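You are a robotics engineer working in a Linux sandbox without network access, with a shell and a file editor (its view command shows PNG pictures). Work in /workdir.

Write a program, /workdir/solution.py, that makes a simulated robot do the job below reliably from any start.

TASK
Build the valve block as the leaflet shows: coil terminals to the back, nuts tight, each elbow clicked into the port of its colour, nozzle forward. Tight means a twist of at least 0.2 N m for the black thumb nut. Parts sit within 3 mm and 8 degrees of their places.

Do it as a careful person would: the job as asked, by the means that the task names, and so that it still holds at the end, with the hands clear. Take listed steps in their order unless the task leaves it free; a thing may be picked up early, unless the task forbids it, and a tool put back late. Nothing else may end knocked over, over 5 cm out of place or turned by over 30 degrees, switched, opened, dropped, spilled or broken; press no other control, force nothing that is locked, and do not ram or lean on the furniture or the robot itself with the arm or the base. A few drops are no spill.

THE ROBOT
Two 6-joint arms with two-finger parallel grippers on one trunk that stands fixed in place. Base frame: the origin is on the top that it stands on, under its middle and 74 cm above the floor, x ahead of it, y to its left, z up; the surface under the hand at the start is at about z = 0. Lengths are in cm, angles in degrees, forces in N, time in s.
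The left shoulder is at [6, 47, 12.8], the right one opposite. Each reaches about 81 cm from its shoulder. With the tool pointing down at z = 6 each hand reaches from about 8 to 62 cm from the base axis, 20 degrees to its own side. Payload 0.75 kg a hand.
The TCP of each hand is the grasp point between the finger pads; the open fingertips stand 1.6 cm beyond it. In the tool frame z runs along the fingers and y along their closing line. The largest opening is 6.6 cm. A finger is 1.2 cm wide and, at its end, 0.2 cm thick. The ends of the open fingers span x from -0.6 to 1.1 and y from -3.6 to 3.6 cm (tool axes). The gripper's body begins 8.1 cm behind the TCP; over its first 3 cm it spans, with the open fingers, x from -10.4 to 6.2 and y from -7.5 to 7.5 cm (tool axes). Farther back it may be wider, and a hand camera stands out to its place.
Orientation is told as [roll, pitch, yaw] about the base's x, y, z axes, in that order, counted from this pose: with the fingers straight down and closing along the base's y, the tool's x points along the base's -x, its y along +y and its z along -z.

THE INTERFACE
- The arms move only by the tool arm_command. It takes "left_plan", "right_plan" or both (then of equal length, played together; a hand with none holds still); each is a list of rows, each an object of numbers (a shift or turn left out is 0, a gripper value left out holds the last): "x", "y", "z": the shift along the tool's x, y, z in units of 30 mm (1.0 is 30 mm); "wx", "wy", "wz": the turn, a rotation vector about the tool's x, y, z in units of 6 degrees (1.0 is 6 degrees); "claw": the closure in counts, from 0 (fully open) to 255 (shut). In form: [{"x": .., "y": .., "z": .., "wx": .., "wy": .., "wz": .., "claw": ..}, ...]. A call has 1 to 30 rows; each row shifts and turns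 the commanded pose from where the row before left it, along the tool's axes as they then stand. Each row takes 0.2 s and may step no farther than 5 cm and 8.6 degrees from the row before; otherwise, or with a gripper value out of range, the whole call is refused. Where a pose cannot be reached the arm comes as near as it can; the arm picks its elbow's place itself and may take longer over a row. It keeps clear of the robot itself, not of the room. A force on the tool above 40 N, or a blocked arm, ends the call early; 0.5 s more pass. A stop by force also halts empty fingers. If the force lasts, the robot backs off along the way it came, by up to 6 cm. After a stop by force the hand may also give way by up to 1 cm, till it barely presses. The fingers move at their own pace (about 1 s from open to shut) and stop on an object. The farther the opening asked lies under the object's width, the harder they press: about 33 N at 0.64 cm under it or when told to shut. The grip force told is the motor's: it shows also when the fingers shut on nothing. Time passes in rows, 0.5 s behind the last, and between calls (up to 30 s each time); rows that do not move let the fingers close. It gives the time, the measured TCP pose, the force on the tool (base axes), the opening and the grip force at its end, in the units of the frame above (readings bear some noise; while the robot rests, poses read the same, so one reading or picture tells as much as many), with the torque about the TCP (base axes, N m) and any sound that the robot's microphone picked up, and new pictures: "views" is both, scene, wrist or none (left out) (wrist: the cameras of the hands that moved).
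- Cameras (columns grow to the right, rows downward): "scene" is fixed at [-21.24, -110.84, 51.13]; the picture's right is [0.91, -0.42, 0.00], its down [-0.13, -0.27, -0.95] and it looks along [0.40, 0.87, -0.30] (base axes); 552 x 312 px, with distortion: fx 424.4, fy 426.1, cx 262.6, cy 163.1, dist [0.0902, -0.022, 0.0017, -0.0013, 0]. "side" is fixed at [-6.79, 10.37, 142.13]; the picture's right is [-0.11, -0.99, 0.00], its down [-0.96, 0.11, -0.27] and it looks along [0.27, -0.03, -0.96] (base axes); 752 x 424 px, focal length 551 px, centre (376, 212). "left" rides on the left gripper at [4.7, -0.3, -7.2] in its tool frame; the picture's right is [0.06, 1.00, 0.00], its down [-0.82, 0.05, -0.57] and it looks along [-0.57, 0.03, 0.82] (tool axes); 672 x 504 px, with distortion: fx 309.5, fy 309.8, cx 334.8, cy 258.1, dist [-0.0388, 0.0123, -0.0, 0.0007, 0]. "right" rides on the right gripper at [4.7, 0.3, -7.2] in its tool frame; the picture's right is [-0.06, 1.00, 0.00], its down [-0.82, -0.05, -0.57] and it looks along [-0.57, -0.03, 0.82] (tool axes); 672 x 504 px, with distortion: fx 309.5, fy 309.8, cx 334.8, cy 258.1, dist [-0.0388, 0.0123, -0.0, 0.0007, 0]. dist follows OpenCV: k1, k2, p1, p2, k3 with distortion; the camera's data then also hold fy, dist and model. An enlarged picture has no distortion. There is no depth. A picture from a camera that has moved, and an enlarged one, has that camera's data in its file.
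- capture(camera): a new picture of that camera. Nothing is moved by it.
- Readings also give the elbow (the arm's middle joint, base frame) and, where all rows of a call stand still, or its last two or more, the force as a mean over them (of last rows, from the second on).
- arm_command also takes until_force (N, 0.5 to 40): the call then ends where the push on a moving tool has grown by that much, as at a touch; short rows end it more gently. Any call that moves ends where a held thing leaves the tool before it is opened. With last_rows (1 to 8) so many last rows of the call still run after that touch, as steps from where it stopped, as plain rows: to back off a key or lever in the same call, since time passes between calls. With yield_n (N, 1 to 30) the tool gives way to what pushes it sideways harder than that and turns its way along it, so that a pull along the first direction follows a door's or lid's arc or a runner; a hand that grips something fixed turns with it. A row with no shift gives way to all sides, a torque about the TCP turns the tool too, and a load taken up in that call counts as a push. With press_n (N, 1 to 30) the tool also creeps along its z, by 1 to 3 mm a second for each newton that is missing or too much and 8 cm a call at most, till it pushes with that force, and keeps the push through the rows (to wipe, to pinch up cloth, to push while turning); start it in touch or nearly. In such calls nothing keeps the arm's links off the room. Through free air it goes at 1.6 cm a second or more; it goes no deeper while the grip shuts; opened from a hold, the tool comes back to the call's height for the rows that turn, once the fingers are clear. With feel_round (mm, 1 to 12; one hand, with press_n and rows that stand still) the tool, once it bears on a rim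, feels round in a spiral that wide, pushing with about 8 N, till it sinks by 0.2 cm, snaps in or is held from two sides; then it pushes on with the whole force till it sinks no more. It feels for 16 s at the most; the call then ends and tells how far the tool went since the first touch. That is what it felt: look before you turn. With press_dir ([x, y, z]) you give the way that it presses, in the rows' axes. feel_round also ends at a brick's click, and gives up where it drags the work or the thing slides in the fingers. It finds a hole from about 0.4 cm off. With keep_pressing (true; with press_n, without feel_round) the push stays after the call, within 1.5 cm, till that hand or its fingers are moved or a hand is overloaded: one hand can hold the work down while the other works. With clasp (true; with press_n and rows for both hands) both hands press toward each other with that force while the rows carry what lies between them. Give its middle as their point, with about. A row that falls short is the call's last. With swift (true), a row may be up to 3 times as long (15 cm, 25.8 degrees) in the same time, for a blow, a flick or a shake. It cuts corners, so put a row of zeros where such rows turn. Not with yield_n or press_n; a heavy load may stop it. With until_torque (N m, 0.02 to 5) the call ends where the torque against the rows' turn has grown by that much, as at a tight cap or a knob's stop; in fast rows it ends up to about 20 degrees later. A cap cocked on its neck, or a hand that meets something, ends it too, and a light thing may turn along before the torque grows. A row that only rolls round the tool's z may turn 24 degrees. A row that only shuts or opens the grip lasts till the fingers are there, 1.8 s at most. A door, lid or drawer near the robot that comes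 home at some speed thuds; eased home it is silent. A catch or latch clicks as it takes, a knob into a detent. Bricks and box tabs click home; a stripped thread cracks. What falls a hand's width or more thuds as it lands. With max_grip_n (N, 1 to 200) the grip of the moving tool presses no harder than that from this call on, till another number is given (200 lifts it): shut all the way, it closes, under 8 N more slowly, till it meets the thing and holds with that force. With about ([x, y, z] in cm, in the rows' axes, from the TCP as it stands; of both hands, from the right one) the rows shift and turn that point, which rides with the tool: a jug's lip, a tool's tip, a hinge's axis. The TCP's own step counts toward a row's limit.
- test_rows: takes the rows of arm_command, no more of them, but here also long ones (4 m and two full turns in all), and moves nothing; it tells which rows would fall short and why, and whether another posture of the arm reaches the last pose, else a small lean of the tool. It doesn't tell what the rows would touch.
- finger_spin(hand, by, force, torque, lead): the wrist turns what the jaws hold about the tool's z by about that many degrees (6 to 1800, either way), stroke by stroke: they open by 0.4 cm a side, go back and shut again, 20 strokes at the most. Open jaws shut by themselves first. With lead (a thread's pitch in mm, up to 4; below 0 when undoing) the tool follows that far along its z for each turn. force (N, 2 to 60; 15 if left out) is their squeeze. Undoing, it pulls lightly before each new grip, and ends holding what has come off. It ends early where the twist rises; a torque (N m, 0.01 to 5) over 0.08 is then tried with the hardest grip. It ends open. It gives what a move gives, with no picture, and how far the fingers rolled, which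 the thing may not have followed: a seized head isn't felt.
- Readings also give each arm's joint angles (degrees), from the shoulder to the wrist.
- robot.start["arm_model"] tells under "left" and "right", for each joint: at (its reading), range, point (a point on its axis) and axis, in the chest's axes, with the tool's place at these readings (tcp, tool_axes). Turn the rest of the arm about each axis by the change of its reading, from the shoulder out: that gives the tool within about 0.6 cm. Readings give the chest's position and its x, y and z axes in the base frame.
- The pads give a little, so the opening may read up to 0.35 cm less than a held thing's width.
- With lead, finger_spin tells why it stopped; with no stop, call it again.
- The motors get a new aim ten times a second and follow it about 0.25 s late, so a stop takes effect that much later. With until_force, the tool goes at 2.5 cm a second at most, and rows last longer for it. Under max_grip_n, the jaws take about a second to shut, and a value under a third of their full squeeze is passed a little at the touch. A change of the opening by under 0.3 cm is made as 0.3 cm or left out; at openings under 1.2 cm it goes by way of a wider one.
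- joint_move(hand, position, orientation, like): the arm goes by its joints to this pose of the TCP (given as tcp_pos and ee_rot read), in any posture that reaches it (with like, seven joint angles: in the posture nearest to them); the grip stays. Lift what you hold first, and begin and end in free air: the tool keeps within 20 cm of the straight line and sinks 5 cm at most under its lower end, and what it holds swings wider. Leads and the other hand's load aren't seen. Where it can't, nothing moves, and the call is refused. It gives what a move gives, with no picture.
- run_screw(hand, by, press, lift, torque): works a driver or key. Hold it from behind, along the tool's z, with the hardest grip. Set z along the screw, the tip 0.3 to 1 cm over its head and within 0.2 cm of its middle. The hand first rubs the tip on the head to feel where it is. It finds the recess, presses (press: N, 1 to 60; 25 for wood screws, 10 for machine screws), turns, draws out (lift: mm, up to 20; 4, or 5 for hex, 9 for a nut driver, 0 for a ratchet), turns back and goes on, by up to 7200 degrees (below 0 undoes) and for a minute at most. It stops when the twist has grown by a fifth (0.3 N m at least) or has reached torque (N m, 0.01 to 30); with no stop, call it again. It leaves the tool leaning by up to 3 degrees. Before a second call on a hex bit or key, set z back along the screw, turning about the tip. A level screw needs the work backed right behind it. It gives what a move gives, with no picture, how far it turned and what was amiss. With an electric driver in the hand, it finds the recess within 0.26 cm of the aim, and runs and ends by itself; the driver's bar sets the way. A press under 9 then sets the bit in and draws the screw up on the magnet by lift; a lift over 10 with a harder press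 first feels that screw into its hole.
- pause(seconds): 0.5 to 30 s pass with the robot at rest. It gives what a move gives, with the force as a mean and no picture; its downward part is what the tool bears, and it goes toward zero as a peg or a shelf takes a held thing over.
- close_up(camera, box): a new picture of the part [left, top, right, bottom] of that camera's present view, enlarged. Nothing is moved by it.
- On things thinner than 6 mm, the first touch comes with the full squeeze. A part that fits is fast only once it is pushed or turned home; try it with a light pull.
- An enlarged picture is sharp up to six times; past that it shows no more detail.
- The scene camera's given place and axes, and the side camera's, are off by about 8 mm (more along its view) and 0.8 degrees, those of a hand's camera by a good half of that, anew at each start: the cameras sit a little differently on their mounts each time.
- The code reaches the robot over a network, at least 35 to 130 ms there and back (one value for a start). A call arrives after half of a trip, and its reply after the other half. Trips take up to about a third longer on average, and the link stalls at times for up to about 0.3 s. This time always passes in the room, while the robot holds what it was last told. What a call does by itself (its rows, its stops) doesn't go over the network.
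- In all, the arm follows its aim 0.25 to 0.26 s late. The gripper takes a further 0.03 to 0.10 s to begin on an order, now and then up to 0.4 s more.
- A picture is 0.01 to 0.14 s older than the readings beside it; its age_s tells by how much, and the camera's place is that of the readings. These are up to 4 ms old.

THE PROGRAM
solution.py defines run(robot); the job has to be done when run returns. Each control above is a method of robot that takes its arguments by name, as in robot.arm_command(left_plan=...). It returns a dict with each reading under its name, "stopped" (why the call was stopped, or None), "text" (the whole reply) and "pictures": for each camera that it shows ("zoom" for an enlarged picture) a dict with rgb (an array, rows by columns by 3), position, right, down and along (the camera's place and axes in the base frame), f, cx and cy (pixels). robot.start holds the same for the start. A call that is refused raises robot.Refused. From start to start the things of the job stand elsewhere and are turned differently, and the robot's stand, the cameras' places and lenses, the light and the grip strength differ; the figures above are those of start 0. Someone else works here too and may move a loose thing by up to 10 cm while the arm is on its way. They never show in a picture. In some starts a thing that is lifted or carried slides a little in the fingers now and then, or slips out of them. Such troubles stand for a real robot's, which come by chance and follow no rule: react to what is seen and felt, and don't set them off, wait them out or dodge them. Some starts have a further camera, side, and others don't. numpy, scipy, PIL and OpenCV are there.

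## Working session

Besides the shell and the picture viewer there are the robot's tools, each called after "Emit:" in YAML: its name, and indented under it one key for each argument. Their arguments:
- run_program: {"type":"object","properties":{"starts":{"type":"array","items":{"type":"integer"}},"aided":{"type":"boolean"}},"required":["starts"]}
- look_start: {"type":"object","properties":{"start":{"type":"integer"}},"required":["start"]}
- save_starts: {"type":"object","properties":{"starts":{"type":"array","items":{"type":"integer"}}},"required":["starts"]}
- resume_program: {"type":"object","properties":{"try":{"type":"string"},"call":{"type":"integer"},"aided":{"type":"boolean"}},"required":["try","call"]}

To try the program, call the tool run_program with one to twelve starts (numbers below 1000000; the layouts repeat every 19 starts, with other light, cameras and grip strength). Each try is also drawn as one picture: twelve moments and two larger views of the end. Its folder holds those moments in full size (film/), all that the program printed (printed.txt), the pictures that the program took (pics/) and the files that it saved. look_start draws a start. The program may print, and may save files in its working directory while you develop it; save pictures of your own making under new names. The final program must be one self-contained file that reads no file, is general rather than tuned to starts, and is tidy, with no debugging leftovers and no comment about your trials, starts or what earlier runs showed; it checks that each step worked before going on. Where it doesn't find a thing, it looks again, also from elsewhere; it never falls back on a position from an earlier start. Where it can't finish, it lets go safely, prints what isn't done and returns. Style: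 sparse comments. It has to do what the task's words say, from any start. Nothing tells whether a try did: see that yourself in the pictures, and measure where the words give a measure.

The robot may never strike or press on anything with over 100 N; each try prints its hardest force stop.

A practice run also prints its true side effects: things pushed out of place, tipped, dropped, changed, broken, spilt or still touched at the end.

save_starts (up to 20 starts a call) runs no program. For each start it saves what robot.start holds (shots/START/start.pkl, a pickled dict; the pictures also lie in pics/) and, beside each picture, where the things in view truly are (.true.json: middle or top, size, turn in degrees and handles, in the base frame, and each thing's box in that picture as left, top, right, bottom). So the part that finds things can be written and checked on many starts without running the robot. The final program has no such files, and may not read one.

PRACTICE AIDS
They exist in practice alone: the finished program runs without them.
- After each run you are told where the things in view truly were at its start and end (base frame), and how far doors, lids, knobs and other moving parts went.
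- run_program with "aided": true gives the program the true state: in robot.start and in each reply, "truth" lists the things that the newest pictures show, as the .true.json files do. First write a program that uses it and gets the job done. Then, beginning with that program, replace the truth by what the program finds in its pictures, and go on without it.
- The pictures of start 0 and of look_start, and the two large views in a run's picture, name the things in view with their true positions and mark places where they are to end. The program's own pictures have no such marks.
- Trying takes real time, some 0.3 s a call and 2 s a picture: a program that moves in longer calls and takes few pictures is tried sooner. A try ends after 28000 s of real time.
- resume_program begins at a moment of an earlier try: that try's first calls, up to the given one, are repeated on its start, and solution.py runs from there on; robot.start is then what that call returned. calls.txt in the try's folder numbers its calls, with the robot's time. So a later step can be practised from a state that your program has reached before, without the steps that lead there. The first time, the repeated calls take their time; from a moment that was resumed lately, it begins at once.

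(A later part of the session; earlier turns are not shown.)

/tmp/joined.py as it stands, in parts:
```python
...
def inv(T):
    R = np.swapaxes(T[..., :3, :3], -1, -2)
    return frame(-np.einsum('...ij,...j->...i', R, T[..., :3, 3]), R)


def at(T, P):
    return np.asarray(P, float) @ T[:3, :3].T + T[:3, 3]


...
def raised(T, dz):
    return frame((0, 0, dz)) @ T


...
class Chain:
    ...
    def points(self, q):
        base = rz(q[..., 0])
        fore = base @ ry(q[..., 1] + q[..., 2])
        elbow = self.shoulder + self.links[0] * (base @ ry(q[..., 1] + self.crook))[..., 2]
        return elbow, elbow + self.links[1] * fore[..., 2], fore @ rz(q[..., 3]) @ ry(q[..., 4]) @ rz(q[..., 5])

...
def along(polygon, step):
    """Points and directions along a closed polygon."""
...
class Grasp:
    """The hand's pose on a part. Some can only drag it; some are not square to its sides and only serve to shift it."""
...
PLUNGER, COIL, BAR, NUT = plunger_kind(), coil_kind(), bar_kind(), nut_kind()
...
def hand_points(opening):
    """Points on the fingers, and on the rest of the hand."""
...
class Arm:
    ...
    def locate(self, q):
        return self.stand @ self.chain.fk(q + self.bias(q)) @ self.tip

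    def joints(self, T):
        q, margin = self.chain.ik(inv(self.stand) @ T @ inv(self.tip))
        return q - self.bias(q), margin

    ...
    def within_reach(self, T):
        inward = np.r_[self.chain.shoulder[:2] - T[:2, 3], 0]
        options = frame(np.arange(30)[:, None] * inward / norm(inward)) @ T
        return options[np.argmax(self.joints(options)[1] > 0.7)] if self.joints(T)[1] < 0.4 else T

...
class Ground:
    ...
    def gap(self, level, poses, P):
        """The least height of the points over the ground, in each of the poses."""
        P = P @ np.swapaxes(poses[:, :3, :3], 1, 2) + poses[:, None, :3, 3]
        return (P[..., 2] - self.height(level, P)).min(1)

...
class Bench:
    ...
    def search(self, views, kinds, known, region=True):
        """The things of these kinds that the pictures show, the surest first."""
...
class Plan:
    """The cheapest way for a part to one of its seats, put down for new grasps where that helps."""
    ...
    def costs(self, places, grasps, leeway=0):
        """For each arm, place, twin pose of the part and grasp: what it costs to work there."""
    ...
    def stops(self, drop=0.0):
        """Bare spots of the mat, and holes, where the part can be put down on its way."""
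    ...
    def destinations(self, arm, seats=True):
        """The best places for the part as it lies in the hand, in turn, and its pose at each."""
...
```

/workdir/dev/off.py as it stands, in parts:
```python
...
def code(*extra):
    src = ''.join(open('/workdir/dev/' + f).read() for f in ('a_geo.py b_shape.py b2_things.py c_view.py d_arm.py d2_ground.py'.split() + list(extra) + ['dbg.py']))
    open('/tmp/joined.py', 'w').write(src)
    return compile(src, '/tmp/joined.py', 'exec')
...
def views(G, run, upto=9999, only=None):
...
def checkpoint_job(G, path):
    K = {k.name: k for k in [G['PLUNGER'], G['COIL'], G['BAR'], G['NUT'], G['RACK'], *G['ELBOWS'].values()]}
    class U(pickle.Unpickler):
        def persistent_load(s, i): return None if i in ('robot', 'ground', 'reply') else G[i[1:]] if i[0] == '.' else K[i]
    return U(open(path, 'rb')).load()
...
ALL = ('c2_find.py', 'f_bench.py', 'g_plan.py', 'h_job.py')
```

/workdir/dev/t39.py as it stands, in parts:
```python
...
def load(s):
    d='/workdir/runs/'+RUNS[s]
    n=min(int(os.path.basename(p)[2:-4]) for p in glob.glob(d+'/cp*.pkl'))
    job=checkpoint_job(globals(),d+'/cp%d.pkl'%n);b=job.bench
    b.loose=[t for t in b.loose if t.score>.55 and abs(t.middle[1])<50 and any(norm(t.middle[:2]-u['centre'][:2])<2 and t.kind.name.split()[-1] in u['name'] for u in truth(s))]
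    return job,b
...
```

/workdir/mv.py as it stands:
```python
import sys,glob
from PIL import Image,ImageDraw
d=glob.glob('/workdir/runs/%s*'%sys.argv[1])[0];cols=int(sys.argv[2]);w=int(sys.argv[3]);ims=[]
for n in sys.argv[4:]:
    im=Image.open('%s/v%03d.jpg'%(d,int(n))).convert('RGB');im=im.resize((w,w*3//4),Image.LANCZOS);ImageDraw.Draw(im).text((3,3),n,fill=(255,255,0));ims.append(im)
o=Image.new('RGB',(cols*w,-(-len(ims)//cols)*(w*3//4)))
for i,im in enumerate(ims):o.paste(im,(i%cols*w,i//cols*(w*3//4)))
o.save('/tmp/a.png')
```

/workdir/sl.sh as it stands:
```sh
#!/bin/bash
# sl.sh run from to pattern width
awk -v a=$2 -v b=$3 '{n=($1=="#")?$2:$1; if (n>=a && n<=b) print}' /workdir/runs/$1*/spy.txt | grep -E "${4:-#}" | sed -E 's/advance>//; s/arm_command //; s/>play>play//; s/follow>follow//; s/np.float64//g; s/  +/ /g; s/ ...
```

View /workdir/runs/055_start50/film.png

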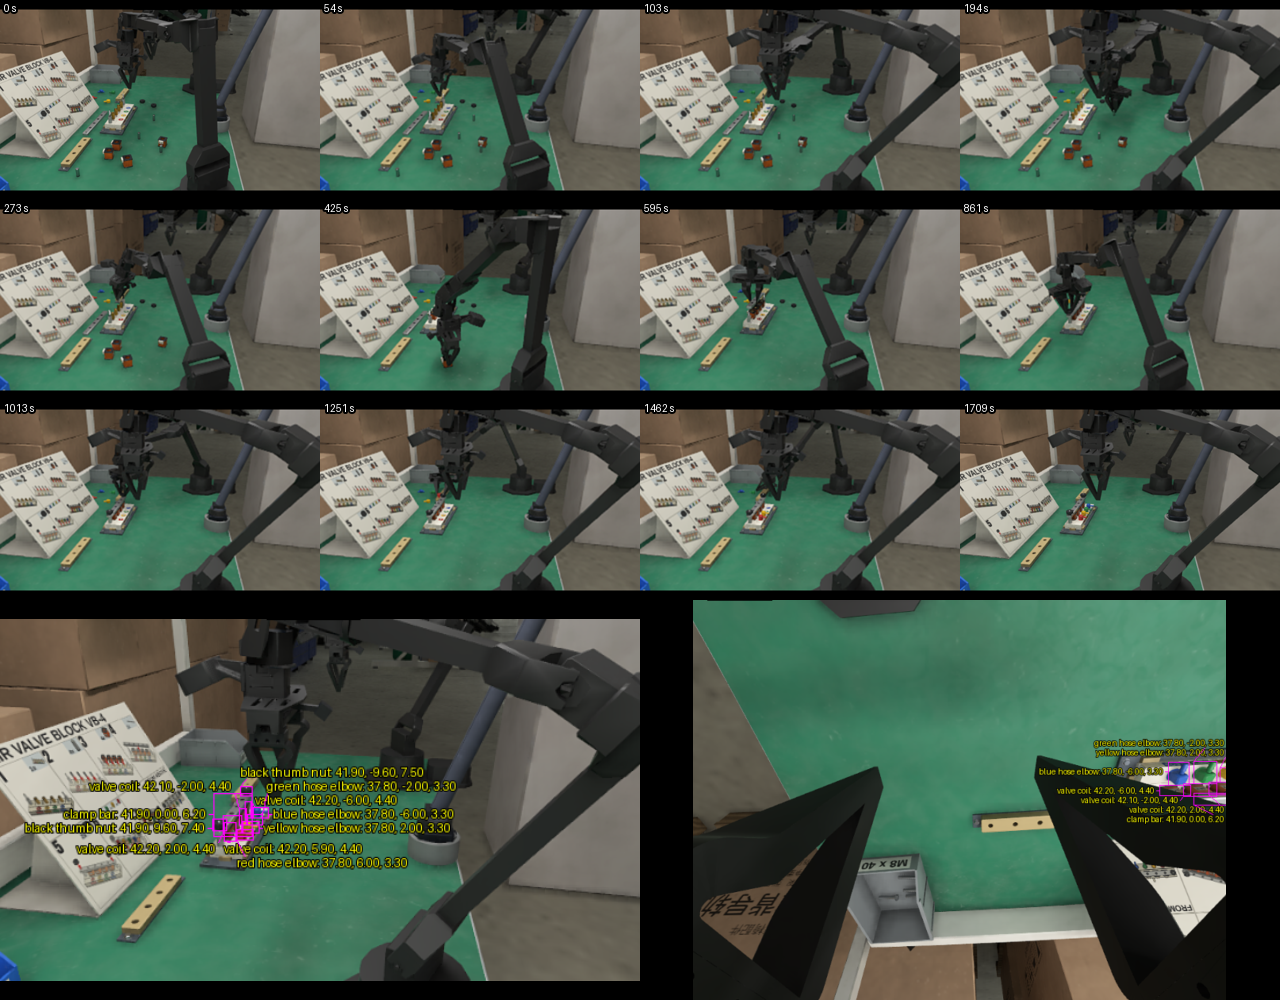

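```bash
cd /workdir; python3 mv.py 055_start50 3 600 354 358 369 372 376 386; cat dev/d_arm.py
```

```text
# ---------------------------------------------------------------- the arms

class Arm:
    """One arm. Its pose is the true one: the readings corrected by what its camera has seen."""

    WAIST = -75.5, 63  # farther round, the arm would meet its own foot
    SLACK = np.array([0.3, 0.55, 0.4, 0.2, 0.25, 0.35])  # how far friction keeps each joint behind its aim
    STIFFNESS = np.array([5, 5, 3, 1, 1, 1])  # N m a degree
    DOUBT = np.r_[[1, 0.4, 0.4, 2.5, 2.5, 2.5], [0.2, 0.2],  # the joints' offsets and sag
                  [0.35, 0.35, 0.5, 0.5, 0.5, 0.5], [1.5, 0.4, 0.2, 0.1, 0.1, 0.2]]  # the camera's mount, the stand

    def __init__(self, robot, side, clicked):
        self.robot, self.side, self.sign = robot, side, 1 if side == 'left' else -1
        self.chain = Chain(robot.start['arm_model'][side], robot.start['chest position'])
        self.limits = self.chain.limits + (5.0, -5.0)
        self.limits[0] = sorted(np.multiply(self.WAIST, self.sign))
        self.errors, self.lag = np.zeros(20), np.zeros(6)
        self.sightings, self.tip, self.clicked = [], np.eye(4), clicked
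        self.part = self.load = self.last_seen = None
        self.take(robot.start)
        picture = robot.start['pictures'][side]
        self.told_mount = inv(self.chain.fk(self.q)) @ camera_pose(picture)
        self.focal, self.size = picture['f'], np.array(picture['rgb'].shape[1::-1])

    def take(self, reply):
        R = Rotation.from_euler('xyz', reply[self.side + '_ee_rot'], degrees=True).as_matrix() @ DOWN
        self.q = self.chain.ik(frame(reply[self.side + '_tcp_pos'], R))[0]
        self.opening, self.reply = reply[self.side + '_opening'], reply
        self.force, self.torque = np.array(reply[self.side + '_force']), reply[self.side + '_moment'][2]
        for sound in re.findall(r'\b(snap|click|pop)\b', reply['text']) if self.part in ELBOWS.values() else ():
            (self.clicked.discard if sound == 'pop' else self.clicked.add)(self.part)

    def bias(self, q):
        elbow, wrist, _ = self.chain.points(q)
        out = rz(q[..., 0])[..., 0]
        levers = [((wrist - p) * out).sum(-1)[..., None] / 30 for p in (self.chain.shoulder, elbow)]
        return self.errors[:6] + sum(k * lever * u for k, lever, u in zip(self.errors[6:8], levers, np.eye(6)[1:]))

    @property
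    def stand(self):
        return frame(self.chain.shoulder) @ twist(self.errors[14:]) @ frame(-self.chain.shoulder)

    @property
    def mount(self):
        return inv(self.tip) @ self.told_mount @ twist(self.errors[8:14])

    @property
    def pose(self):
        return self.locate(self.q)

    def locate(self, q):
        return self.stand @ self.chain.fk(q + self.bias(q)) @ self.tip

    def joints(self, T):
        q, margin = self.chain.ik(inv(self.stand) @ T @ inv(self.tip))
        return q - self.bias(q), margin

    def strain(self, T):
        """What it costs the arm to take these poses; infinite where it can't."""
        q, margin = self.joints(T)
        room = np.minimum(q - self.limits[:, 0], self.limits[:, 1] - q).min(-1)
        cost = np.maximum(2.5 - margin, 0) + np.maximum(5 - room, 0) / 8 + np.maximum(35 - q[..., 4], 0) / 10
        cost += np.maximum(22 - norm((self.chain.points(q)[1] - self.chain.shoulder)[..., :2]), 0) / 2
        return np.where((margin > 0.5) & (room > 0) & (q[..., 4] > 15), cost + np.abs(q[..., 5]) / 200, np.inf)

    def calibrate(self, block, free):
        """Fits the joints' and the mount's errors, and the block's place if it is free, to the sightings."""
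        home = self.chain.ik(tool(self.chain.shoulder + (35, 0, -5)))[0]  # here the tip is where it is read

        def misfit(x):
            self.errors = x[:20]
            place = block @ twist([x[20], x[21], 0, 0, 0, x[22]])
            cameras = self.locate(np.array([s[0] for s in self.sightings])) @ self.mount
            rows = np.ravel([w @ offset(place, C @ seen) for C, (_, seen, w) in zip(cameras, self.sightings)])
            return np.r_[rows / (1 + (rows / 3) ** 2) ** 0.3, x[:20] / self.DOUBT, x[20:] * (0.2 if free else 1e3),
                         (self.locate(home) - self.chain.fk(home))[:3, 3] / 0.3]

        x = least_squares(misfit, np.r_[self.errors, 0, 0, 0], x_scale='jac', max_nfev=30).x
        misfit(x)
        return block @ twist([x[20], x[21], 0, 0, 0, x[22]])

    def sight_fingers(self, views):
        for view in views:
            view.pose, view.screens = self.mount, []
        fit = Fit(views, Shape(fingers(views[0].opening)), np.eye(4), [0.4] * 6, 0.6)
        if fit.score > 0.5:
            self.tip = self.tip @ frame(fit.pose[:3, 3])
        for view in views:
            self.register(view)

    def look(self, point=None, zoom=1.0):
        """A picture from the hand's camera, enlarged round a point if one is given."""
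        if zoom <= 1:
            picture = self.robot.capture(camera=self.side)['pictures'][self.side]
        else:
            p, half = at(inv(self.pose @ self.mount), point), self.size / 2 / zoom
            middle = np.clip(p[:2] / p[2] * self.focal + self.size / 2, half, self.size - half)
            window = np.r_[middle - half, middle + half].round(1).tolist()
            picture = self.robot.close_up(camera=self.side, box=window)['pictures']['zoom']
        view = View(picture)
        self.q = view.q = self.chain.ik(view.pose @ inv(self.told_mount))[0]
        view.arm, view.opening = self, self.opening
        return self.register(view)

    def register(self, view):
        view.hand = self.locate(view.q)
        view.pose = view.hand @ self.mount
        view.screens = [(view.hand, solid) for solid in fingers(view.opening) + finger_roots(view.opening)]
        return view

    def rows(self, path):
        poses = self.chain.fk(np.vstack([self.q + self.lag, path]))
        return [dict(zip(('x', 'y', 'z', 'wx', 'wy', 'wz'), (offset(A, B) / [3, 3, 3, 6, 6, 6]).tolist()))
                for A, B in zip(poses, poses[1:])]

    def play(self, path, opening=None, pressing=False, **options):
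        """Runs through joint angles, a row each. The motors' aim stays beyond a touch only while pressing."""
        for i in range(0, len(path), 30):
            part = path[i:i + 30]
            rows = self.rows(part)
            if opening is not None:
                rows[0]['claw'] = float(np.clip(255 * (1 - opening / WIDE), 0, 255))
            self.take(self.robot.arm_command(**{self.side + '_plan': rows}, **options))
            self.behind = part[-1] - self.q  #D
            if self.reply['stopped']:
                self.lag = np.zeros(6)
                return False
            self.lag = part[-1] - self.q if pressing else np.clip(part[-1] - self.q, -self.SLACK, self.SLACK)
        return True

    def grip(self, opening):
        self.take(self.robot.arm_command(**{self.side + '_plan': [{'claw': 255 * max(1 - opening / WIDE, 0.0)}]}))

    @property
    def holding(self):
        squeezing = self.reply[self.side + '_grip_force'] > 5
        return self.load is not None and self.opening > 0.6 * self.load.width and squeezing

    def check_grip(self):
        if not self.holding:
            raise Trouble('the %s slipped out of the fingers' % self.load.kind.name)

    def release(self, ground):
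        """Opens as wide as the neighbours allow, and backs off."""
        poses = np.array([self.pose, self.pose @ BACK])
        self.grip(min(self.load.width + np.array([0.4, 0.7, 1, 1.4]), key=lambda w: ground.cramp(poses, w).max() - w))
        self.load = None
        self.move(self.pose @ BACK)

    def roll(self, angle, step, **options):
        """Turns the hand about its own axis; false if that was stopped."""
        n = int(abs(angle) / step) + 1
        self.take(self.robot.arm_command(**{self.side + '_plan': [{'wz': float(angle / n / 6)}] * n}, **options))
        self.lag[5] = np.sign(angle) * self.SLACK[5]
        if self.reply['stopped']:
            self.lag = np.zeros(6)
        return not self.reply['stopped']

    def wrist_step(self, point, shift):
        """The turns of the wrist joints, which have the least friction, that shift a point in x, y and yaw."""
        J = np.array([drift(self.pose, T, point) for T in self.locate(self.q + 0.01 * np.eye(6)[3:])]) / 0.01
        return np.r_[0, 0, 0, np.linalg.solve(J @ J.T + 0.003 * np.eye(3), J @ shift)]

    @property
    def levers(self):
        """How far the tool shifts for a degree of each joint."""
        return (self.chain.fk(self.q + 0.01 * np.eye(6)) - self.chain.fk(self.q))[:, :3, 3] / 0.01

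    @property
    def give(self):
        """How far the aim has to go down for a newton more."""
        return 0.3 * np.sum(self.levers[:, 2] ** 2 / self.STIFFNESS)

    def push(self, force):
        """Sets the motors' aim so that the tool presses down with this force, and hardly sideways."""
        d = np.degrees(self.levers / 100) @ ((self.force - (0, 0, force)) * (0.5, 0.5, 0.9)) / self.STIFFNESS
        return self.play(self.q + self.lag + np.linspace(0, 1, 4)[1:, None] * d, pressing=True)

    def nudge(self, goal, point, down):
        """Lowers the aim and steers a point of the tool over its place."""
        d = self.joints(raised(self.pose, -down))[0] - self.q
        d += self.wrist_step(point, 0.7 * drift(self.pose, goal, point))
        if abs(d[5]) > 0.05 and np.sign(d[5]) * self.lag[5] < 0.2:
            self.lag[5] += 0.3 * np.sign(d[5])
        return self.play(self.q + self.lag + np.linspace(0, 1, 4)[1:, None] * d, pressing=True)

    def stir(self, point, radius, yaw):
        """Rubs a point of the tool round in a spiral, out and back, and rocks the tool about the upright."""
        t = np.linspace(0, 1, 25)[1:]
        shifts = np.sin(np.pi * t)[:, None] * np.c_[radius * rz(1080 * t)[:, :2, 0], yaw * np.sin(8 * np.pi * t)]
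        return self.play(self.q + self.lag + [self.wrist_step(point, shift) for shift in shifts], pressing=True)

    def timed(self, path, speed=1.0):
        """The joint angles of a path at even times, starting and ending gently."""
        poses = self.chain.fk(path)
        steps = [offset(A, B) for A, B in zip(poses, poses[1:])]
        rows = np.r_[0, np.cumsum([max(norm(d[:3]) / 4, norm(d[3:]) / 7.5, 1e-6) for d in steps])]
        t = np.linspace(0, 1, int(1.6 * rows[-1] / speed) + 3)[1:]
        return np.stack([np.interp((3 - 2 * t) * t * t * rows[-1], rows, q) for q in path.T], 1)

    def straight(self, A, B):
        return self.joints(np.array([between(A, B, t) for t in np.linspace(0, 1, 7)]))[0]

    def follow(self, legs, speed=1.0, **options):
        path = np.vstack([self.timed(leg, speed) for leg in legs] + [legs[-1][-1]])
        drive = np.clip(np.diff(np.vstack([self.q, path]), axis=0) * 1e3, -1, 1)
        for i in range(1, len(drive)):
            drive[i] += drive[i - 1] * (1 - np.abs(drive[i]))
        return self.play(path + drive * self.SLACK, **options)

    def move(self, goal, speed=0.6, **options):
        return self.follow([self.straight(self.pose, goal)], speed, **options)

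    def within_reach(self, T):
        inward = np.r_[self.chain.shoulder[:2] - T[:2, 3], 0]
        options = frame(np.arange(30)[:, None] * inward / norm(inward)) @ T
        return options[np.argmax(self.joints(options)[1] > 0.7)] if self.joints(T)[1] < 0.4 else T

    def route(self, goal, ground, opening, then=()):
        """A way up, across and down, as low as the ground allows; None if the robot itself is in the way."""
        wide, load = max(self.opening, opening or 0), self.load and at(self.load.hold, self.load.kind.points)
        for height in np.arange(min(self.pose[2, 3], goal[2, 3]), 36, 1.5):
            up, over = (self.within_reach(raised(T, max(height - T[2, 3], 0))) for T in (self.pose, goal))
            across = np.linspace(self.joints(up)[0], self.joints(over)[0], 50)
            if ground.free(self.locate(across), wide, load).all():
                legs = [self.straight(self.pose, up), across, self.straight(over, goal)]
                path = np.vstack([across[::7], legs[2][-1]] + [self.joints(T)[0] for T in then])
                if 'would fall short:' not in self.robot.test_rows(**{self.side + '_plan': self.rows(path)})['text']:
                    return [leg for leg in legs if np.ptp(leg, axis=0).max() > 0.3] or [across]
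                return None

    def travel(self, goal, ground, opening=None, then=()):
        """Goes to a pose, if it can, and if it can go on from there to the poses in `then`."""
        for _ in range(2):
            legs = self.route(goal, ground, opening, then)
            if legs is None:
                return False
            if not self.follow(legs, opening=opening):
                break
            miss = offset(self.pose, goal)
            if norm(miss[:3]) < 1.5 and norm(miss[3:]) < 5:
                return True
        raise Trouble('the %s arm did not get to its pose' % self.side)

    def settle(self, goal, across=0.06, up=0.15, turned=0.7, tries=6, point=(0, 0, 0)):
        """Brings a point of the tool to its place with the fewest joints, each driven past its friction."""
        scale = np.array([across, across, up, turned, turned, turned])
        tip = frame(point)

        def error(T):
            return np.r_[(goal @ tip - T @ tip)[:3, 3], rotvec(goal[:3, :3] @ T[:3, :3].T)] / scale

        for _ in range(tries):
            now = error(self.pose)
            if norm(now[:2]) < 1 and np.abs(now[2:]).max() < 1 or norm(self.force) > 12:
                return
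            J = np.array([now - error(T) for T in self.locate(self.q + 0.01 * np.eye(6))]).T / 0.01
            choices = []
            for used in np.array(list(itertools.product((1, 0), repeat=6))[:-1]):
                d = np.linalg.lstsq(J * used, now, rcond=None)[0] * used
                choices.append((np.sum((J @ d - now) ** 2) + 0.01 * np.sum((J * used) ** 2), d))
            d = min(choices, key=lambda choice: choice[0])[1]
            d /= max(np.abs(d).sum() / 4, 1)
            self.play(np.tile(self.q + np.where(d != 0, d + np.sign(d) * self.SLACK, 0.6 * self.lag), (2, 1)))
```

View /tmp/a.png

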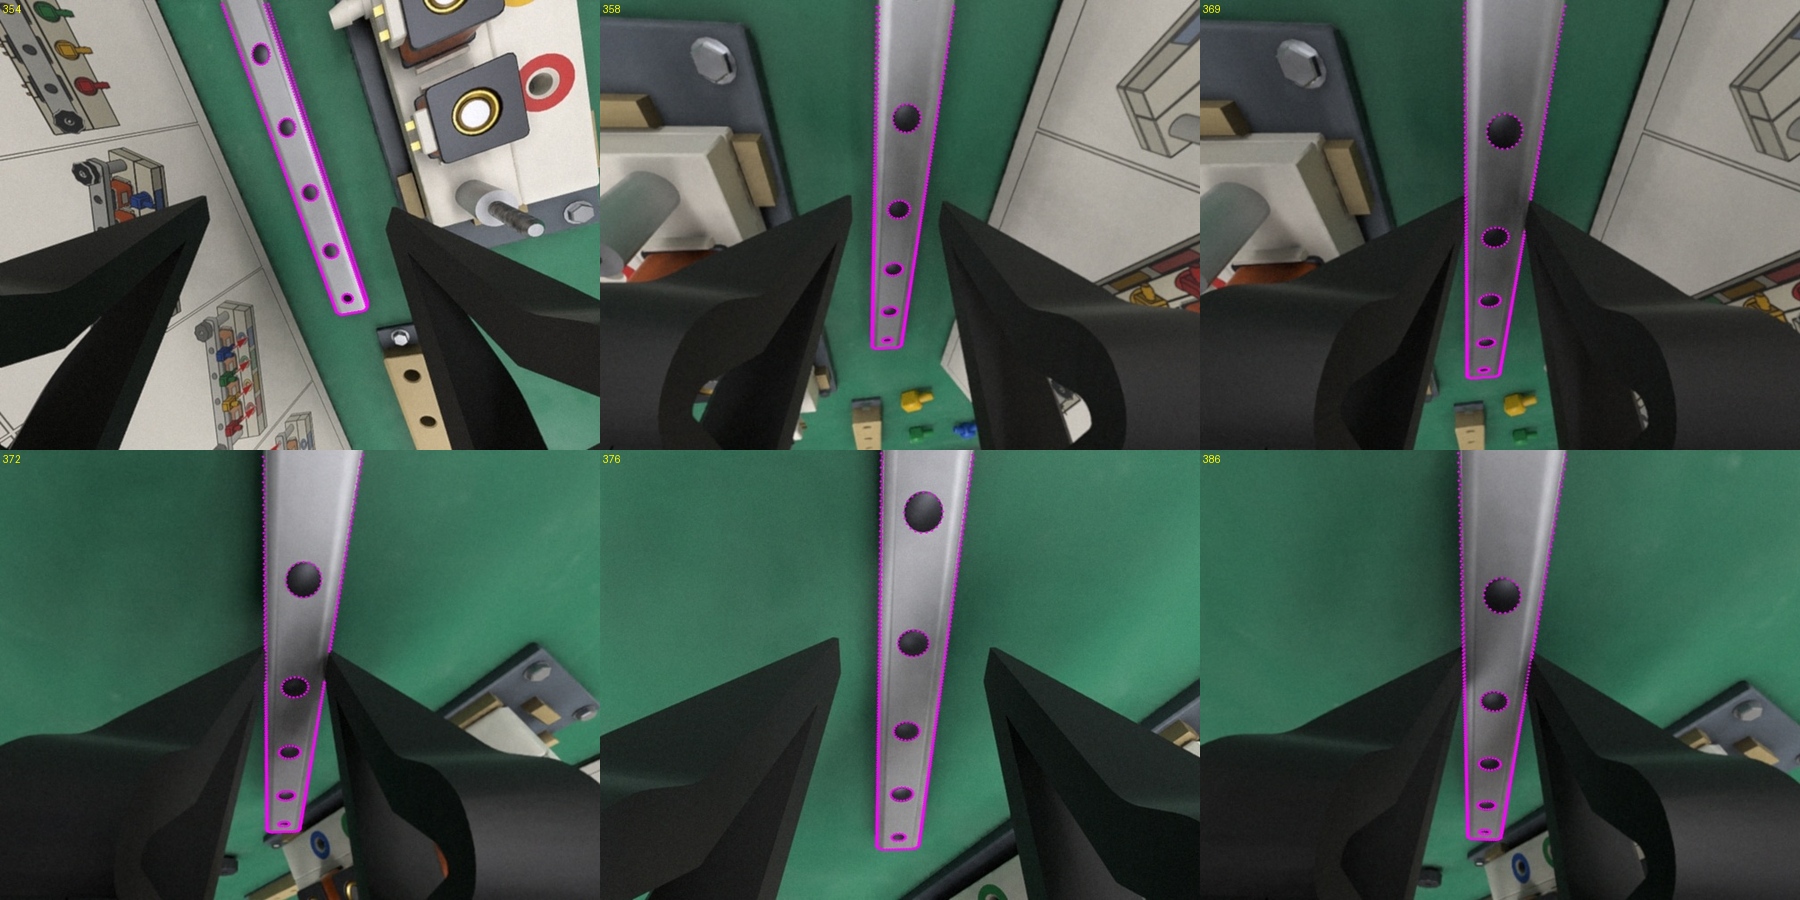

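```bash
cd /workdir/dev; sed -n 1,82p b_shape.py; grep -n "def show" -A22 spy.py; ls ../runs/055_start50/cp3*
```

```text
# ---------------------------------------------------------------- shapes

# How the logarithm of the colour changes on crossing an edge inward.
INK = {name: np.array(v) / max(norm(np.array(v, float)), 1) for name, v in dict(
    any=(0, 0, 0), dark=(-1, -1, -1), light=(1, 1, 1), grey=(2, -1, 0), orange=(1, 0, -1),
    red=(2, -1, -1), yellow=(1, 1, -2), green=(-1, 2, -1), blue=(-1, -1, 2)).items()}


class Solid:
    """A convex body."""

    def __init__(self, points, ink='any'):
        hull = ConvexHull(points)
        self.points, self.ink = hull.points[hull.vertices], ink
        self.planes = np.unique(hull.equations.round(4), axis=0)

    def hides(self, eye, P, grow, far=1):
        gap = -(self.planes[:, :3] @ eye + self.planes[:, 3] - grow)
        rate = (P - eye) @ self.planes[:, :3].T
        t = gap / np.where(np.abs(rate) < 1e-9, 1e-9, rate)
        return np.where(rate < 0, t, 0).max(1) < np.where(rate >= 0, t, far).min(1).clip(max=far)

    def outline(self, eye):
        rays = self.points - eye
        ahead, across, _ = np.linalg.svd(rays.mean(0)[None])[2]
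        flat = np.c_[rays @ across, rays @ np.cross(across, ahead)] / (rays @ ahead)[:, None]
        flat[:, 0] *= np.sign(ahead @ rays[0])
        return self.points[cv2.convexHull((flat * 500).astype(np.float32), returnPoints=False)[:, 0]]


def loop(centre, radius, n=32):
    return centre + np.reshape(radius, (-1, 1)) * rz(np.arange(n) * 360 / n)[..., 0]


def oblong(x, y, z, cut=0.0):
    corners = [(x[1], y[1] - cut), (x[1] - cut, y[1]), (x[0] + cut, y[1]), (x[0], y[1] - cut),
               (x[0], y[0] + cut), (x[0] + cut, y[0]), (x[1] - cut, y[0]), (x[1], y[0] + cut)]
    return np.c_[corners, np.full(8, z)][::1 if cut else 2]


def lathe(profile, ink='any', T=np.eye(4)):
    return Solid(at(T, np.vstack([loop((0, 0, z), r, 24) for r, z in profile])), ink)


def box(x, y, z, ink='any', cut=0.0, bevel=0.0):
    inner = np.add(x, (bevel, -bevel)), np.add(y, (bevel, -bevel))
    return Solid(np.vstack([oblong(*inner, h, max(cut - bevel, 0)) for h in z]
                           + [oblong(x, y, h, cut) for h in (z[0] + bevel, z[1] - bevel)]), ink)


def along(polygon, step):
    """Points and directions along a closed polygon."""
    side = np.roll(polygon, -1, 0) - polygon
    length = norm(side)
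    ends = np.cumsum(length)
    s = np.arange(step / 2, ends[-1], step)
    i = np.searchsorted(ends, s)
    direction = side[i] / length[i, None]
    return polygon[i] + (s - ends[i] + length[i])[:, None] * direction, direction


class Shape:
    """Convex solids, and marks: polygons that run anticlockwise round the normal of their face."""

    def __init__(self, solids, marks=(), step=0.12):
        self.solids, self.marks, self.step = solids, marks, step

    def edges(self, eye):
        """Points of the outlines and marks that are seen from the eye, their directions and inks."""
        lines = [(solid.outline(eye), solid.ink, solid) for solid in self.solids]
        lines += [(P, ink, None) for P, ink in self.marks if np.cross(P[1] - P[0], P[2] - P[1]) @ (eye - P[0]) > 0]
        out = []
        for polygon, ink, own in lines:
            P, D = along(polygon, self.step)
            seen = np.ones(len(P), bool)
            for solid in self.solids:
                if solid is not own:
                    seen &= ~solid.hides(eye, P, -0.02, 9 if own and solid.ink == ink else 1)
            out.append(np.c_[P, D, np.tile(INK[ink], (len(P), 1))][seen])
        return np.hsplit(np.vstack(out), 3)
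26:def show(v, *pairs):
27-    _pk.dump(dict(n=SPY.n, fits=[T for _, T in pairs]), SPY.p)
28-    im = np.ascontiguousarray(v.raw).copy()
29-    for (shape, T), col in zip(pairs, [(255, 0, 255), (255, 255, 0), (0, 255, 255)]):
30-        P = at(T, shape.edges(at(inv(T), v.eye))[0])
31-        for u in v.pixels(P[v.shows(P)]): cv2.circle(im, tuple(np.round(u * 16).astype(int).tolist()), 12, col, -1, cv2.LINE_AA, 4)
32-    cv2.imwrite('v%03d.jpg' % SPY.n, im[..., ::-1])
33-_KINDS = {k.name: k for k in [PLUNGER, COIL, BAR, NUT, RACK, *ELBOWS.values()]}
34-class _P(_pk.Pickler):
35-    def persistent_id(s, o):
36-        if isinstance(o, Spy): return 'robot'
37-        if isinstance(o, Kind): return o.name
38-        if isinstance(o, type) and globals().get(o.__name__) is o: return '.' + o.__name__
39-        if isinstance(o, (Ground, Plan, Exception, Grasp, View)): return 'ground'
40-        if isinstance(o, dict) and 'left_tcp_pos' in o: return 'reply'
41-class _U(_pk.Unpickler):
42-    def persistent_load(s, i):
43-        return SPY if i == 'robot' else None if i in ('ground', 'reply') else globals()[i[1:]] if i[0] == '.' else _KINDS[i]
44-def checkpoint(job, tag):
45-    note('=== checkpoint', tag)
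46-    _P(open('cp%d.pkl' % SPY.n, 'wb')).dump((job, SPY.start))if 0 else _P(open('cp%d.pkl' % SPY.n, 'wb')).dump(job)
47-    SPY.k += 1
48-    if SPY.k > _OPT.get('steps', 999): raise KeyboardInterrupt('enough')
../runs/055_start50/cp319.pkl
../runs/055_start50/cp348.pkl
../runs/055_start50/cp376.pkl
```

```bash
cd /workdir/dev; cat > t45.py <<'EOF'
from off import *
exec(code(*ALL))
run='055_start50';d='/workdir/runs/'+run
job=checkpoint_job(globals(),d+'/cp348.pkl');b=job.bench;arm=job.arms[0]
V=views(globals(),run+'/',470,[369,372,467])
ground=b.ground(floor=3)
v=V[369];hold=inv(v.hand)@v.fits[0];arm.q=v.q;arm.opening=2.14
goal=V[372].hand
pts=at(hold,BAR.points);dense=at(hold,along(BAR.points,0.5)[0])
print(len(BAR.points),len(dense),'y values',np.unique(BAR.points[:,1].round(1)))
for height in np.arange(4,16,1.5):
    up,over=(arm.within_reach(raised(T,max(height-T[2,3],0))) for T in (arm.pose,goal))
    across=arm.locate(np.linspace(arm.joints(up)[0],arm.joints(over)[0],50))
    print(height,'hand %.1f corners %.1f dense %.1f'%tuple(ground.gap(2,across,P).min() for P in (np.vstack(hand_points(2.14)),pts,dense)))
job=checkpoint_job(globals(),d+'/cp376.pkl');b=job.bench;arm=job.arms[0]
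th=[t for t in b.loose if t.kind is BAR][0];p=Plan(job.arms,b,th,[],False);b.loose.remove(th)
v=V[467];arm.load=Grasp(BAR,inv(v.fits[0])@v.hand,2.2,0);print(arm.load.hand.round(2))
for drop in 0,.6,1:
    st=p.stops(drop);c=p.costs(st,[arm.load],8);print(drop,len(st),np.isfinite(c[0]).sum())
try: print(next(p.destinations(arm,False))[1])
except Exception as e: print(e)
EOF
python3 t45.py; cd ..; python3 - <<'EOF'
import glob,re,numpy as np
out=[]
for f in glob.glob('runs/05[05]*/spy.txt'):
    prev=None
    for l in open(f):
        m=re.search(r"(\S+) arm_command \{'(\w+)_plan.*?\} \[(.*?)\]",l)
        if not m: continue
        p=np.array(m[3].split(','),float)
        if 'lift>move' in m[1] and prev is not None: out.append((np.hypot(p[0]-6,abs(p[1]-(47 if m[2]=='left' else -47))),p[2]-prev[2]))
        prev=p
o=np.array(out)
for a,b in((0,30),(30,40),(40,50),(50,55),(55,70)):
    s=o[(o[:,0]>=a)&(o[:,0]<b),1];print(a,b,len(s),np.percentile(s,[0,5,50,95]).round(2) if len(s) else '')
EOF
```

```text
40 469 y values [-10.8 -10.6 -10.5  10.5  10.6  10.8]
4.0 hand -3.4 corners -3.9 dense -6.3
5.5 hand -1.9 corners -2.4 dense -4.8
7.0 hand -0.3 corners -0.8 dense -3.2
8.5 hand 1.2 corners 0.7 dense -1.7
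10.0 hand 2.7 corners 2.3 dense -0.2
11.5 hand 4.3 corners 3.8 dense 1.4
13.0 hand 5.8 corners 5.4 dense 2.9
14.5 hand 7.4 corners 4.6 dense 4.5
[[ 0.01  1.   -0.03  0.05]
 [ 0.93 -0.02 -0.36  3.35]
 [-0.36 -0.02 -0.93  1.14]
 [ 0.    0.    0.    1.  ]]
0 140 0
0.6 140 0
1 140 138
there is nowhere to put the bar
0 30 104 [2.61 2.74 2.95 3.13]
30 40 154 [2.31 2.65 2.87 3.11]
40 50 112 [2.08 2.39 2.68 3.06]
50 55 28 [2.   2.01 2.39 2.79]
55 70 30 [1.26 1.72 2.23 2.78]
```

```bash
cd /workdir; grep -n "stopped" runs/055_start50/spy.txt | grep -v "torque" | cut -c1-260; ./sl.sh 055_start50 728 790 '#' 330; echo; ./sl.sh 055_start60 655 680 '.' 200 | sed 's/build>fit_all>attempt>//'; for s in 49 57 59 60; do echo == $s; grep -B3 -A6 "is not where it was" runs/055_start$s/spy.txt | grep "#" | cut -c1-150; done
```

```text
614:468 718.9 build>fit_all>attempt>recover>move>follow>follow>play>play arm_command {'left_plan': 15, 'until_force': 6} [40.31, 3.11, 10.69] [-2.0, -8.3, -98.3] [-1.6, 1.7, -2.7] 2.11 stopped in row 2 (left hand): the force on the tool changed by as much as w
1387:1024 1674.6 build>fit_all>attempt>advance>put>leave>click>stir>play>play arm_command {'right_plan': 24} [39.12, -5.93, 5.63] [2.0, -2.1, -1.7] [-1.6, -1.5, -0.1] 1.49 stopped in row 6 (right hand): the force on the tool passed its limit at 40 N (the readi
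 # 732 STUCK 0: 1.5 1.1 0.30 0.9 F3; 0: 1.9 1.5 -0.07 0.8 F5; 1: 2.3 1.8 -0.24 0.8 F6; 2: 2.0 2.0 -0.16 0.8 F8; 3: 1.8 2.2 -0.10 0.7 F7; 4: 1.0 1.9 -0.06 0.7 F10; 5: 0.7 1.8 -0.01 0.6 F8; 6: -0.8 0.8 0.09 0.8 F8;
 # 735 in hand 0.88 [-0.01 -0. 0. 0.17 -0.25 -0.03 0. ]
 # 736 target 0.9 141 [ 0.01 0.14 -0.04 -0.03 -0.01 -0.41 0. ]
 # 753 STUCK 0: 1.3 1.1 0.03 0.6 F3; 0: 1.7 1.6 -0.09 0.7 F6; 1: 1.7 2.0 -0.36 0.7 F5; 2: 1.1 1.5 0.08 0.8 F6; 3: 0.7 1.2 -0.16 0.7 F7; 4: 0.2 0.8 0.11 0.6 F7; 5: -0.7 0.6 0.24 0.6 F8; 6: -0.1 1.1 -0.09 0.7 F7;
 # 756 in hand 0.88 [-0.01 0. -0. 0.1 -0.15 -0.13 -0. ]
 # 757 target 0.87 154 [-0. 0.04 -0.01 0.39 0.07 -0.26 0. ]
 # 764 INSERTED 0: 1.3 1.0 -0.14 0.3 F1; 0: 0.2 -0.2 -0.17 -1.6 F4; 1: -0.5 -0.5 0.01 -9.7 F1; 1: 0.4 0.3 0.32 -13.5 F9; -0.05
 # 767 released 4.58 [ 5.6 1.6 -3. ]
 # 768 target 0.75 220 [ 0.01 0.03 -0.01 0.02 0.03 -0.29 0. ]
 # 768 left red elbow 0.8 [ 0.02 -0.91] [ 0.01 -0. 0.02 -0.02 -0.29 -0.91 -0. ] [0.8]
 # 768 === checkpoint red elbow
 # 771 pick right cost 4.62 tilt 30.0 width 1.6 3.4 True True
 # 772 hover 0.88 [ 0. 0.06 0. -0.24 0.21 0.96 -0. ]
 # 778 gripped [-0.02 0.11 0.11 -0.52 -0.2 0.17] 1.49 1.6 [ 1.7 0.1 -0.2]
 # 780 in hand 0.91 [ 0.09 0. 0.01 -0.03 0.05 -0.01 -0. ]
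 # 782 put final [38.41 6.02 3. ] 1.4 0.0
 # 783 in hand 0.81 [ 0.01 -0. -0.02 0.15 1.86 -0.27 -0. ]
 # 784 target 0.93 197 [ 0.02 0.02 0.01 -0.06 0.21 -0.07 -0. ]

655 None pick>use>park>travel>route test_rows {'right_plan': 9} every row is in reach
656 1090.1 pick>use>park>travel> {'right_plan': 30} [23.59, -38.1, 28.25] [0.2, -2.2, 2.3] [1.8, 1.6, 2.1] 6.59 
657 1090.9 pick>use>park>travel> {'right_plan': 1} [23.57, -38.12, 28.26] [0.2, -2.2, 2.4] [1.5, 1.9, 2.7] 6.59 
658 None pick>travel>route test_rows {'left_plan': 10} every row is in reach
659 1097.5 pick>travel> {'left_plan': 29} [45.79, -9.54, 5.77] [4.5, -39.7, -35.2] [0.0, -0.1, 1.0] 3.38 
 # 659 pick left cost 8.82 tilt 40.0 width 1.6 3.4 True True
660 None pick>look>look close_up {'camera': 'left'} 
 # 660 hover 0.7 [ 0.01 -0.01 0.03 -0.1 0.13 0.11 -0.01]
661 1099.0 pick>move> {'left_plan': 3} [46.05, -10.02, 4.47] [4.1, -39.7, -35.1] [-4.1, 5.8, 1.3] 3.38 
662 1100.0 pick>settle {'left_plan': 2} [46.13, -10.03, 4.49] [4.0, -39.8, -35.1] [3.1, -6.3, -1.3] 3.38 
663 1101.1 pick>settle {'left_plan': 2} [46.15, -10.19, 5.08] [3.5, -40.3, -34.9] [6.0, -10.6, -1.5] 3.38 
664 1102.7 pick>move> {'left_plan': 5} [47.38, -10.71, 4.74] [3.1, -40.7, -34.7] [-6.7, 11.6, -0.6] 3.38 
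665 1103.9 pick>grip {'left_plan': 1} [47.3, -10.83, 4.79] [2.7, -40.5, -34.6] [-5.7, 9.8, -0.2] 1.5 
 # 665 gripped [-0.56 0.11 -0.47 0.27 -0.49 -0.05] 1.5 1.6 [-5.7 9.8 -0.2]
666 1105.7 lift>move> {'left_plan': 5, 'until_force': 20} [47.25, -10.83, 4.81] [3.1, -40.9, -35.1] [-1.9, 3.0, -1.4] 1.5 stopped in row 3 (left hand): the force on the tool chan
 # 666 BINDS [-1.9 3. -1.4]
667 1106.9 lift>push {'left_plan': 3} [47.3, -10.85, 5.61] [2.9, -40.9, -34.7] [-6.1, 12.2, -0.9] 1.5 
668 1112.4 lift>stir {'left_plan': 24} [47.25, -10.81, 4.85] [3.1, -40.8, -35.2] [-1.4, 1.9, -1.4] 1.5 
669 1113.6 lift>move> {'left_plan': 5, 'until_force': 20} [47.21, -10.79, 4.81] [3.0, -41.0, -35.4] [-2.8, 6.8, -0.1] 1.49 stopped in row 2 (left hand): the force on the tool cha
 # 669 BINDS [-2.8 6.8 -0.1]
670 1114.8 lift>push {'left_plan': 3} [47.23, -10.85, 5.32] [3.5, -41.3, -35.7] [-0.6, -0.2, -0.2] 1.49 
671 1120.2 lift>stir {'left_plan': 24} [47.23, -10.81, 4.91] [3.5, -41.3, -35.8] [6.2, -11.9, -0.3] 1.49 
672 1122.3 lift>move> {'left_plan': 5, 'until_force': 20} [46.78, -9.79, 7.01] [3.4, -39.7, -35.0] [7.0, -11.7, -1.5] 1.5 
673 None sight_load>look>look close_up {'camera': 'left'} 
 # 673 in hand 0.95 [ 0.01 -0. -0.03 0.13 -0.06 0.06 -0. ]
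674 None put>travel>route test_rows {'left_plan': 10} every row is in reach
675 1127.8 put>travel> {'left_plan': 19} [38.51, 11.87, 9.59] [2.3, -34.4, -3.2] [0.1, -1.1, 1.3] 1.49 
 # 675 put final [38.6 11.98 3. ] 1.4 0.0
676 None put>sight_load>look>look close_up {'camera': 'left'} 
 # 676 in hand 0.69 [ 0.03 0. -0.01 -0.97 0.01 -0.46 -0. ]
677 None put>thread>look>look capture {'camera': 'left'} 
 # 677 target 0.9 229 [ 0. 0.05 -0.01 -0.07 0.16 -0.07 0. ]
678 1130.3 put>thread>insert>move> {'left_plan': 5} [38.58, 11.97, 7.53] [3.5, -33.6, -5.1] [-0.4, -1.1, 1.9] 1.49 
679 1131.5 put>thread>insert>nudge {'left_plan': 3} [38.56, 12.01, 7.49] [3.5, -33.5, -5.1] [-1.3, 0.0, 0.2] 1.49 
680 1132.7 put>thread>insert>nudge {'left_plan': 3} [38.69, 11.82, 7.09] [3.4, -33.7, -5.3] [-0.8, 0.0, 5.2] 1.49 
== 49
   # 251 pick left cost 1.79 tilt 9.77 width 2.8 4.6 True True
   # 252 hover 0.0 [-0.05 -0.   -0.   -0.   -0.   -0.17  0.  ]
   # 252 TROUBLE the coil is not where it was
   # 252 === checkpoint coil
   # 256 inspect coil [32.06 22.11  1.4 ] 0.66/0.95/0.8 0.60/0.86/0.2 0.60/0.85/0.2 0.59/0.85/0.3 0.51/0.20/0.5 [ 0.1   0.05 -0.    0.1   0.18  0.17  
== 57
   # 268 pick left cost 6.8 tilt 30.02 width 2.8 3.8 True True
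   # 269 hover 0.03 [-0.34  0.08 -0.02  0.01 -0.03 -8.76 -0.  ]
   # 269 TROUBLE the coil is not where it was
   # 269 === checkpoint coil
   # 273 inspect coil [35.8  22.68  1.4 ] 0.74/0.77/0.6 0.67/0.71/0.1 0.66/0.67/0.2 0.66/0.67/0.1 0.58/0.22/0.4 [ 0.07 -0.04 -0.    0.15 -0.05 -6.6   
== 59
   # 342 pick left cost 6.92 tilt 10.16 width 2.8 4.6 True True
   # 343 hover 0.0 [0. 0. 0. 0. 0. 0. 0.]
   # 343 TROUBLE the coil is not where it was
   # 343 === checkpoint coil
   # 346 gone coil [18.2  31.94  1.41]
== 60
   # 270 pick left cost 1.28 tilt 0.05 width 2.8 4.6 True True
   # 271 hover 0.03 [ 0.22 -0.82  0.02  0.02 -0.   -2.03 -0.  ]
   # 271 TROUBLE the coil is not where it was
   # 271 === checkpoint coil
   # 275 inspect coil [38.65 34.72  1.4 ] 0.76/0.85/0.8 0.69/0.72/0.2 0.66/0.70/0.2 0.66/0.70/0.2 0.54/0.23/0.6 [-0.02 -0.01  0.   -0.08  0.16 -4.36 -
```

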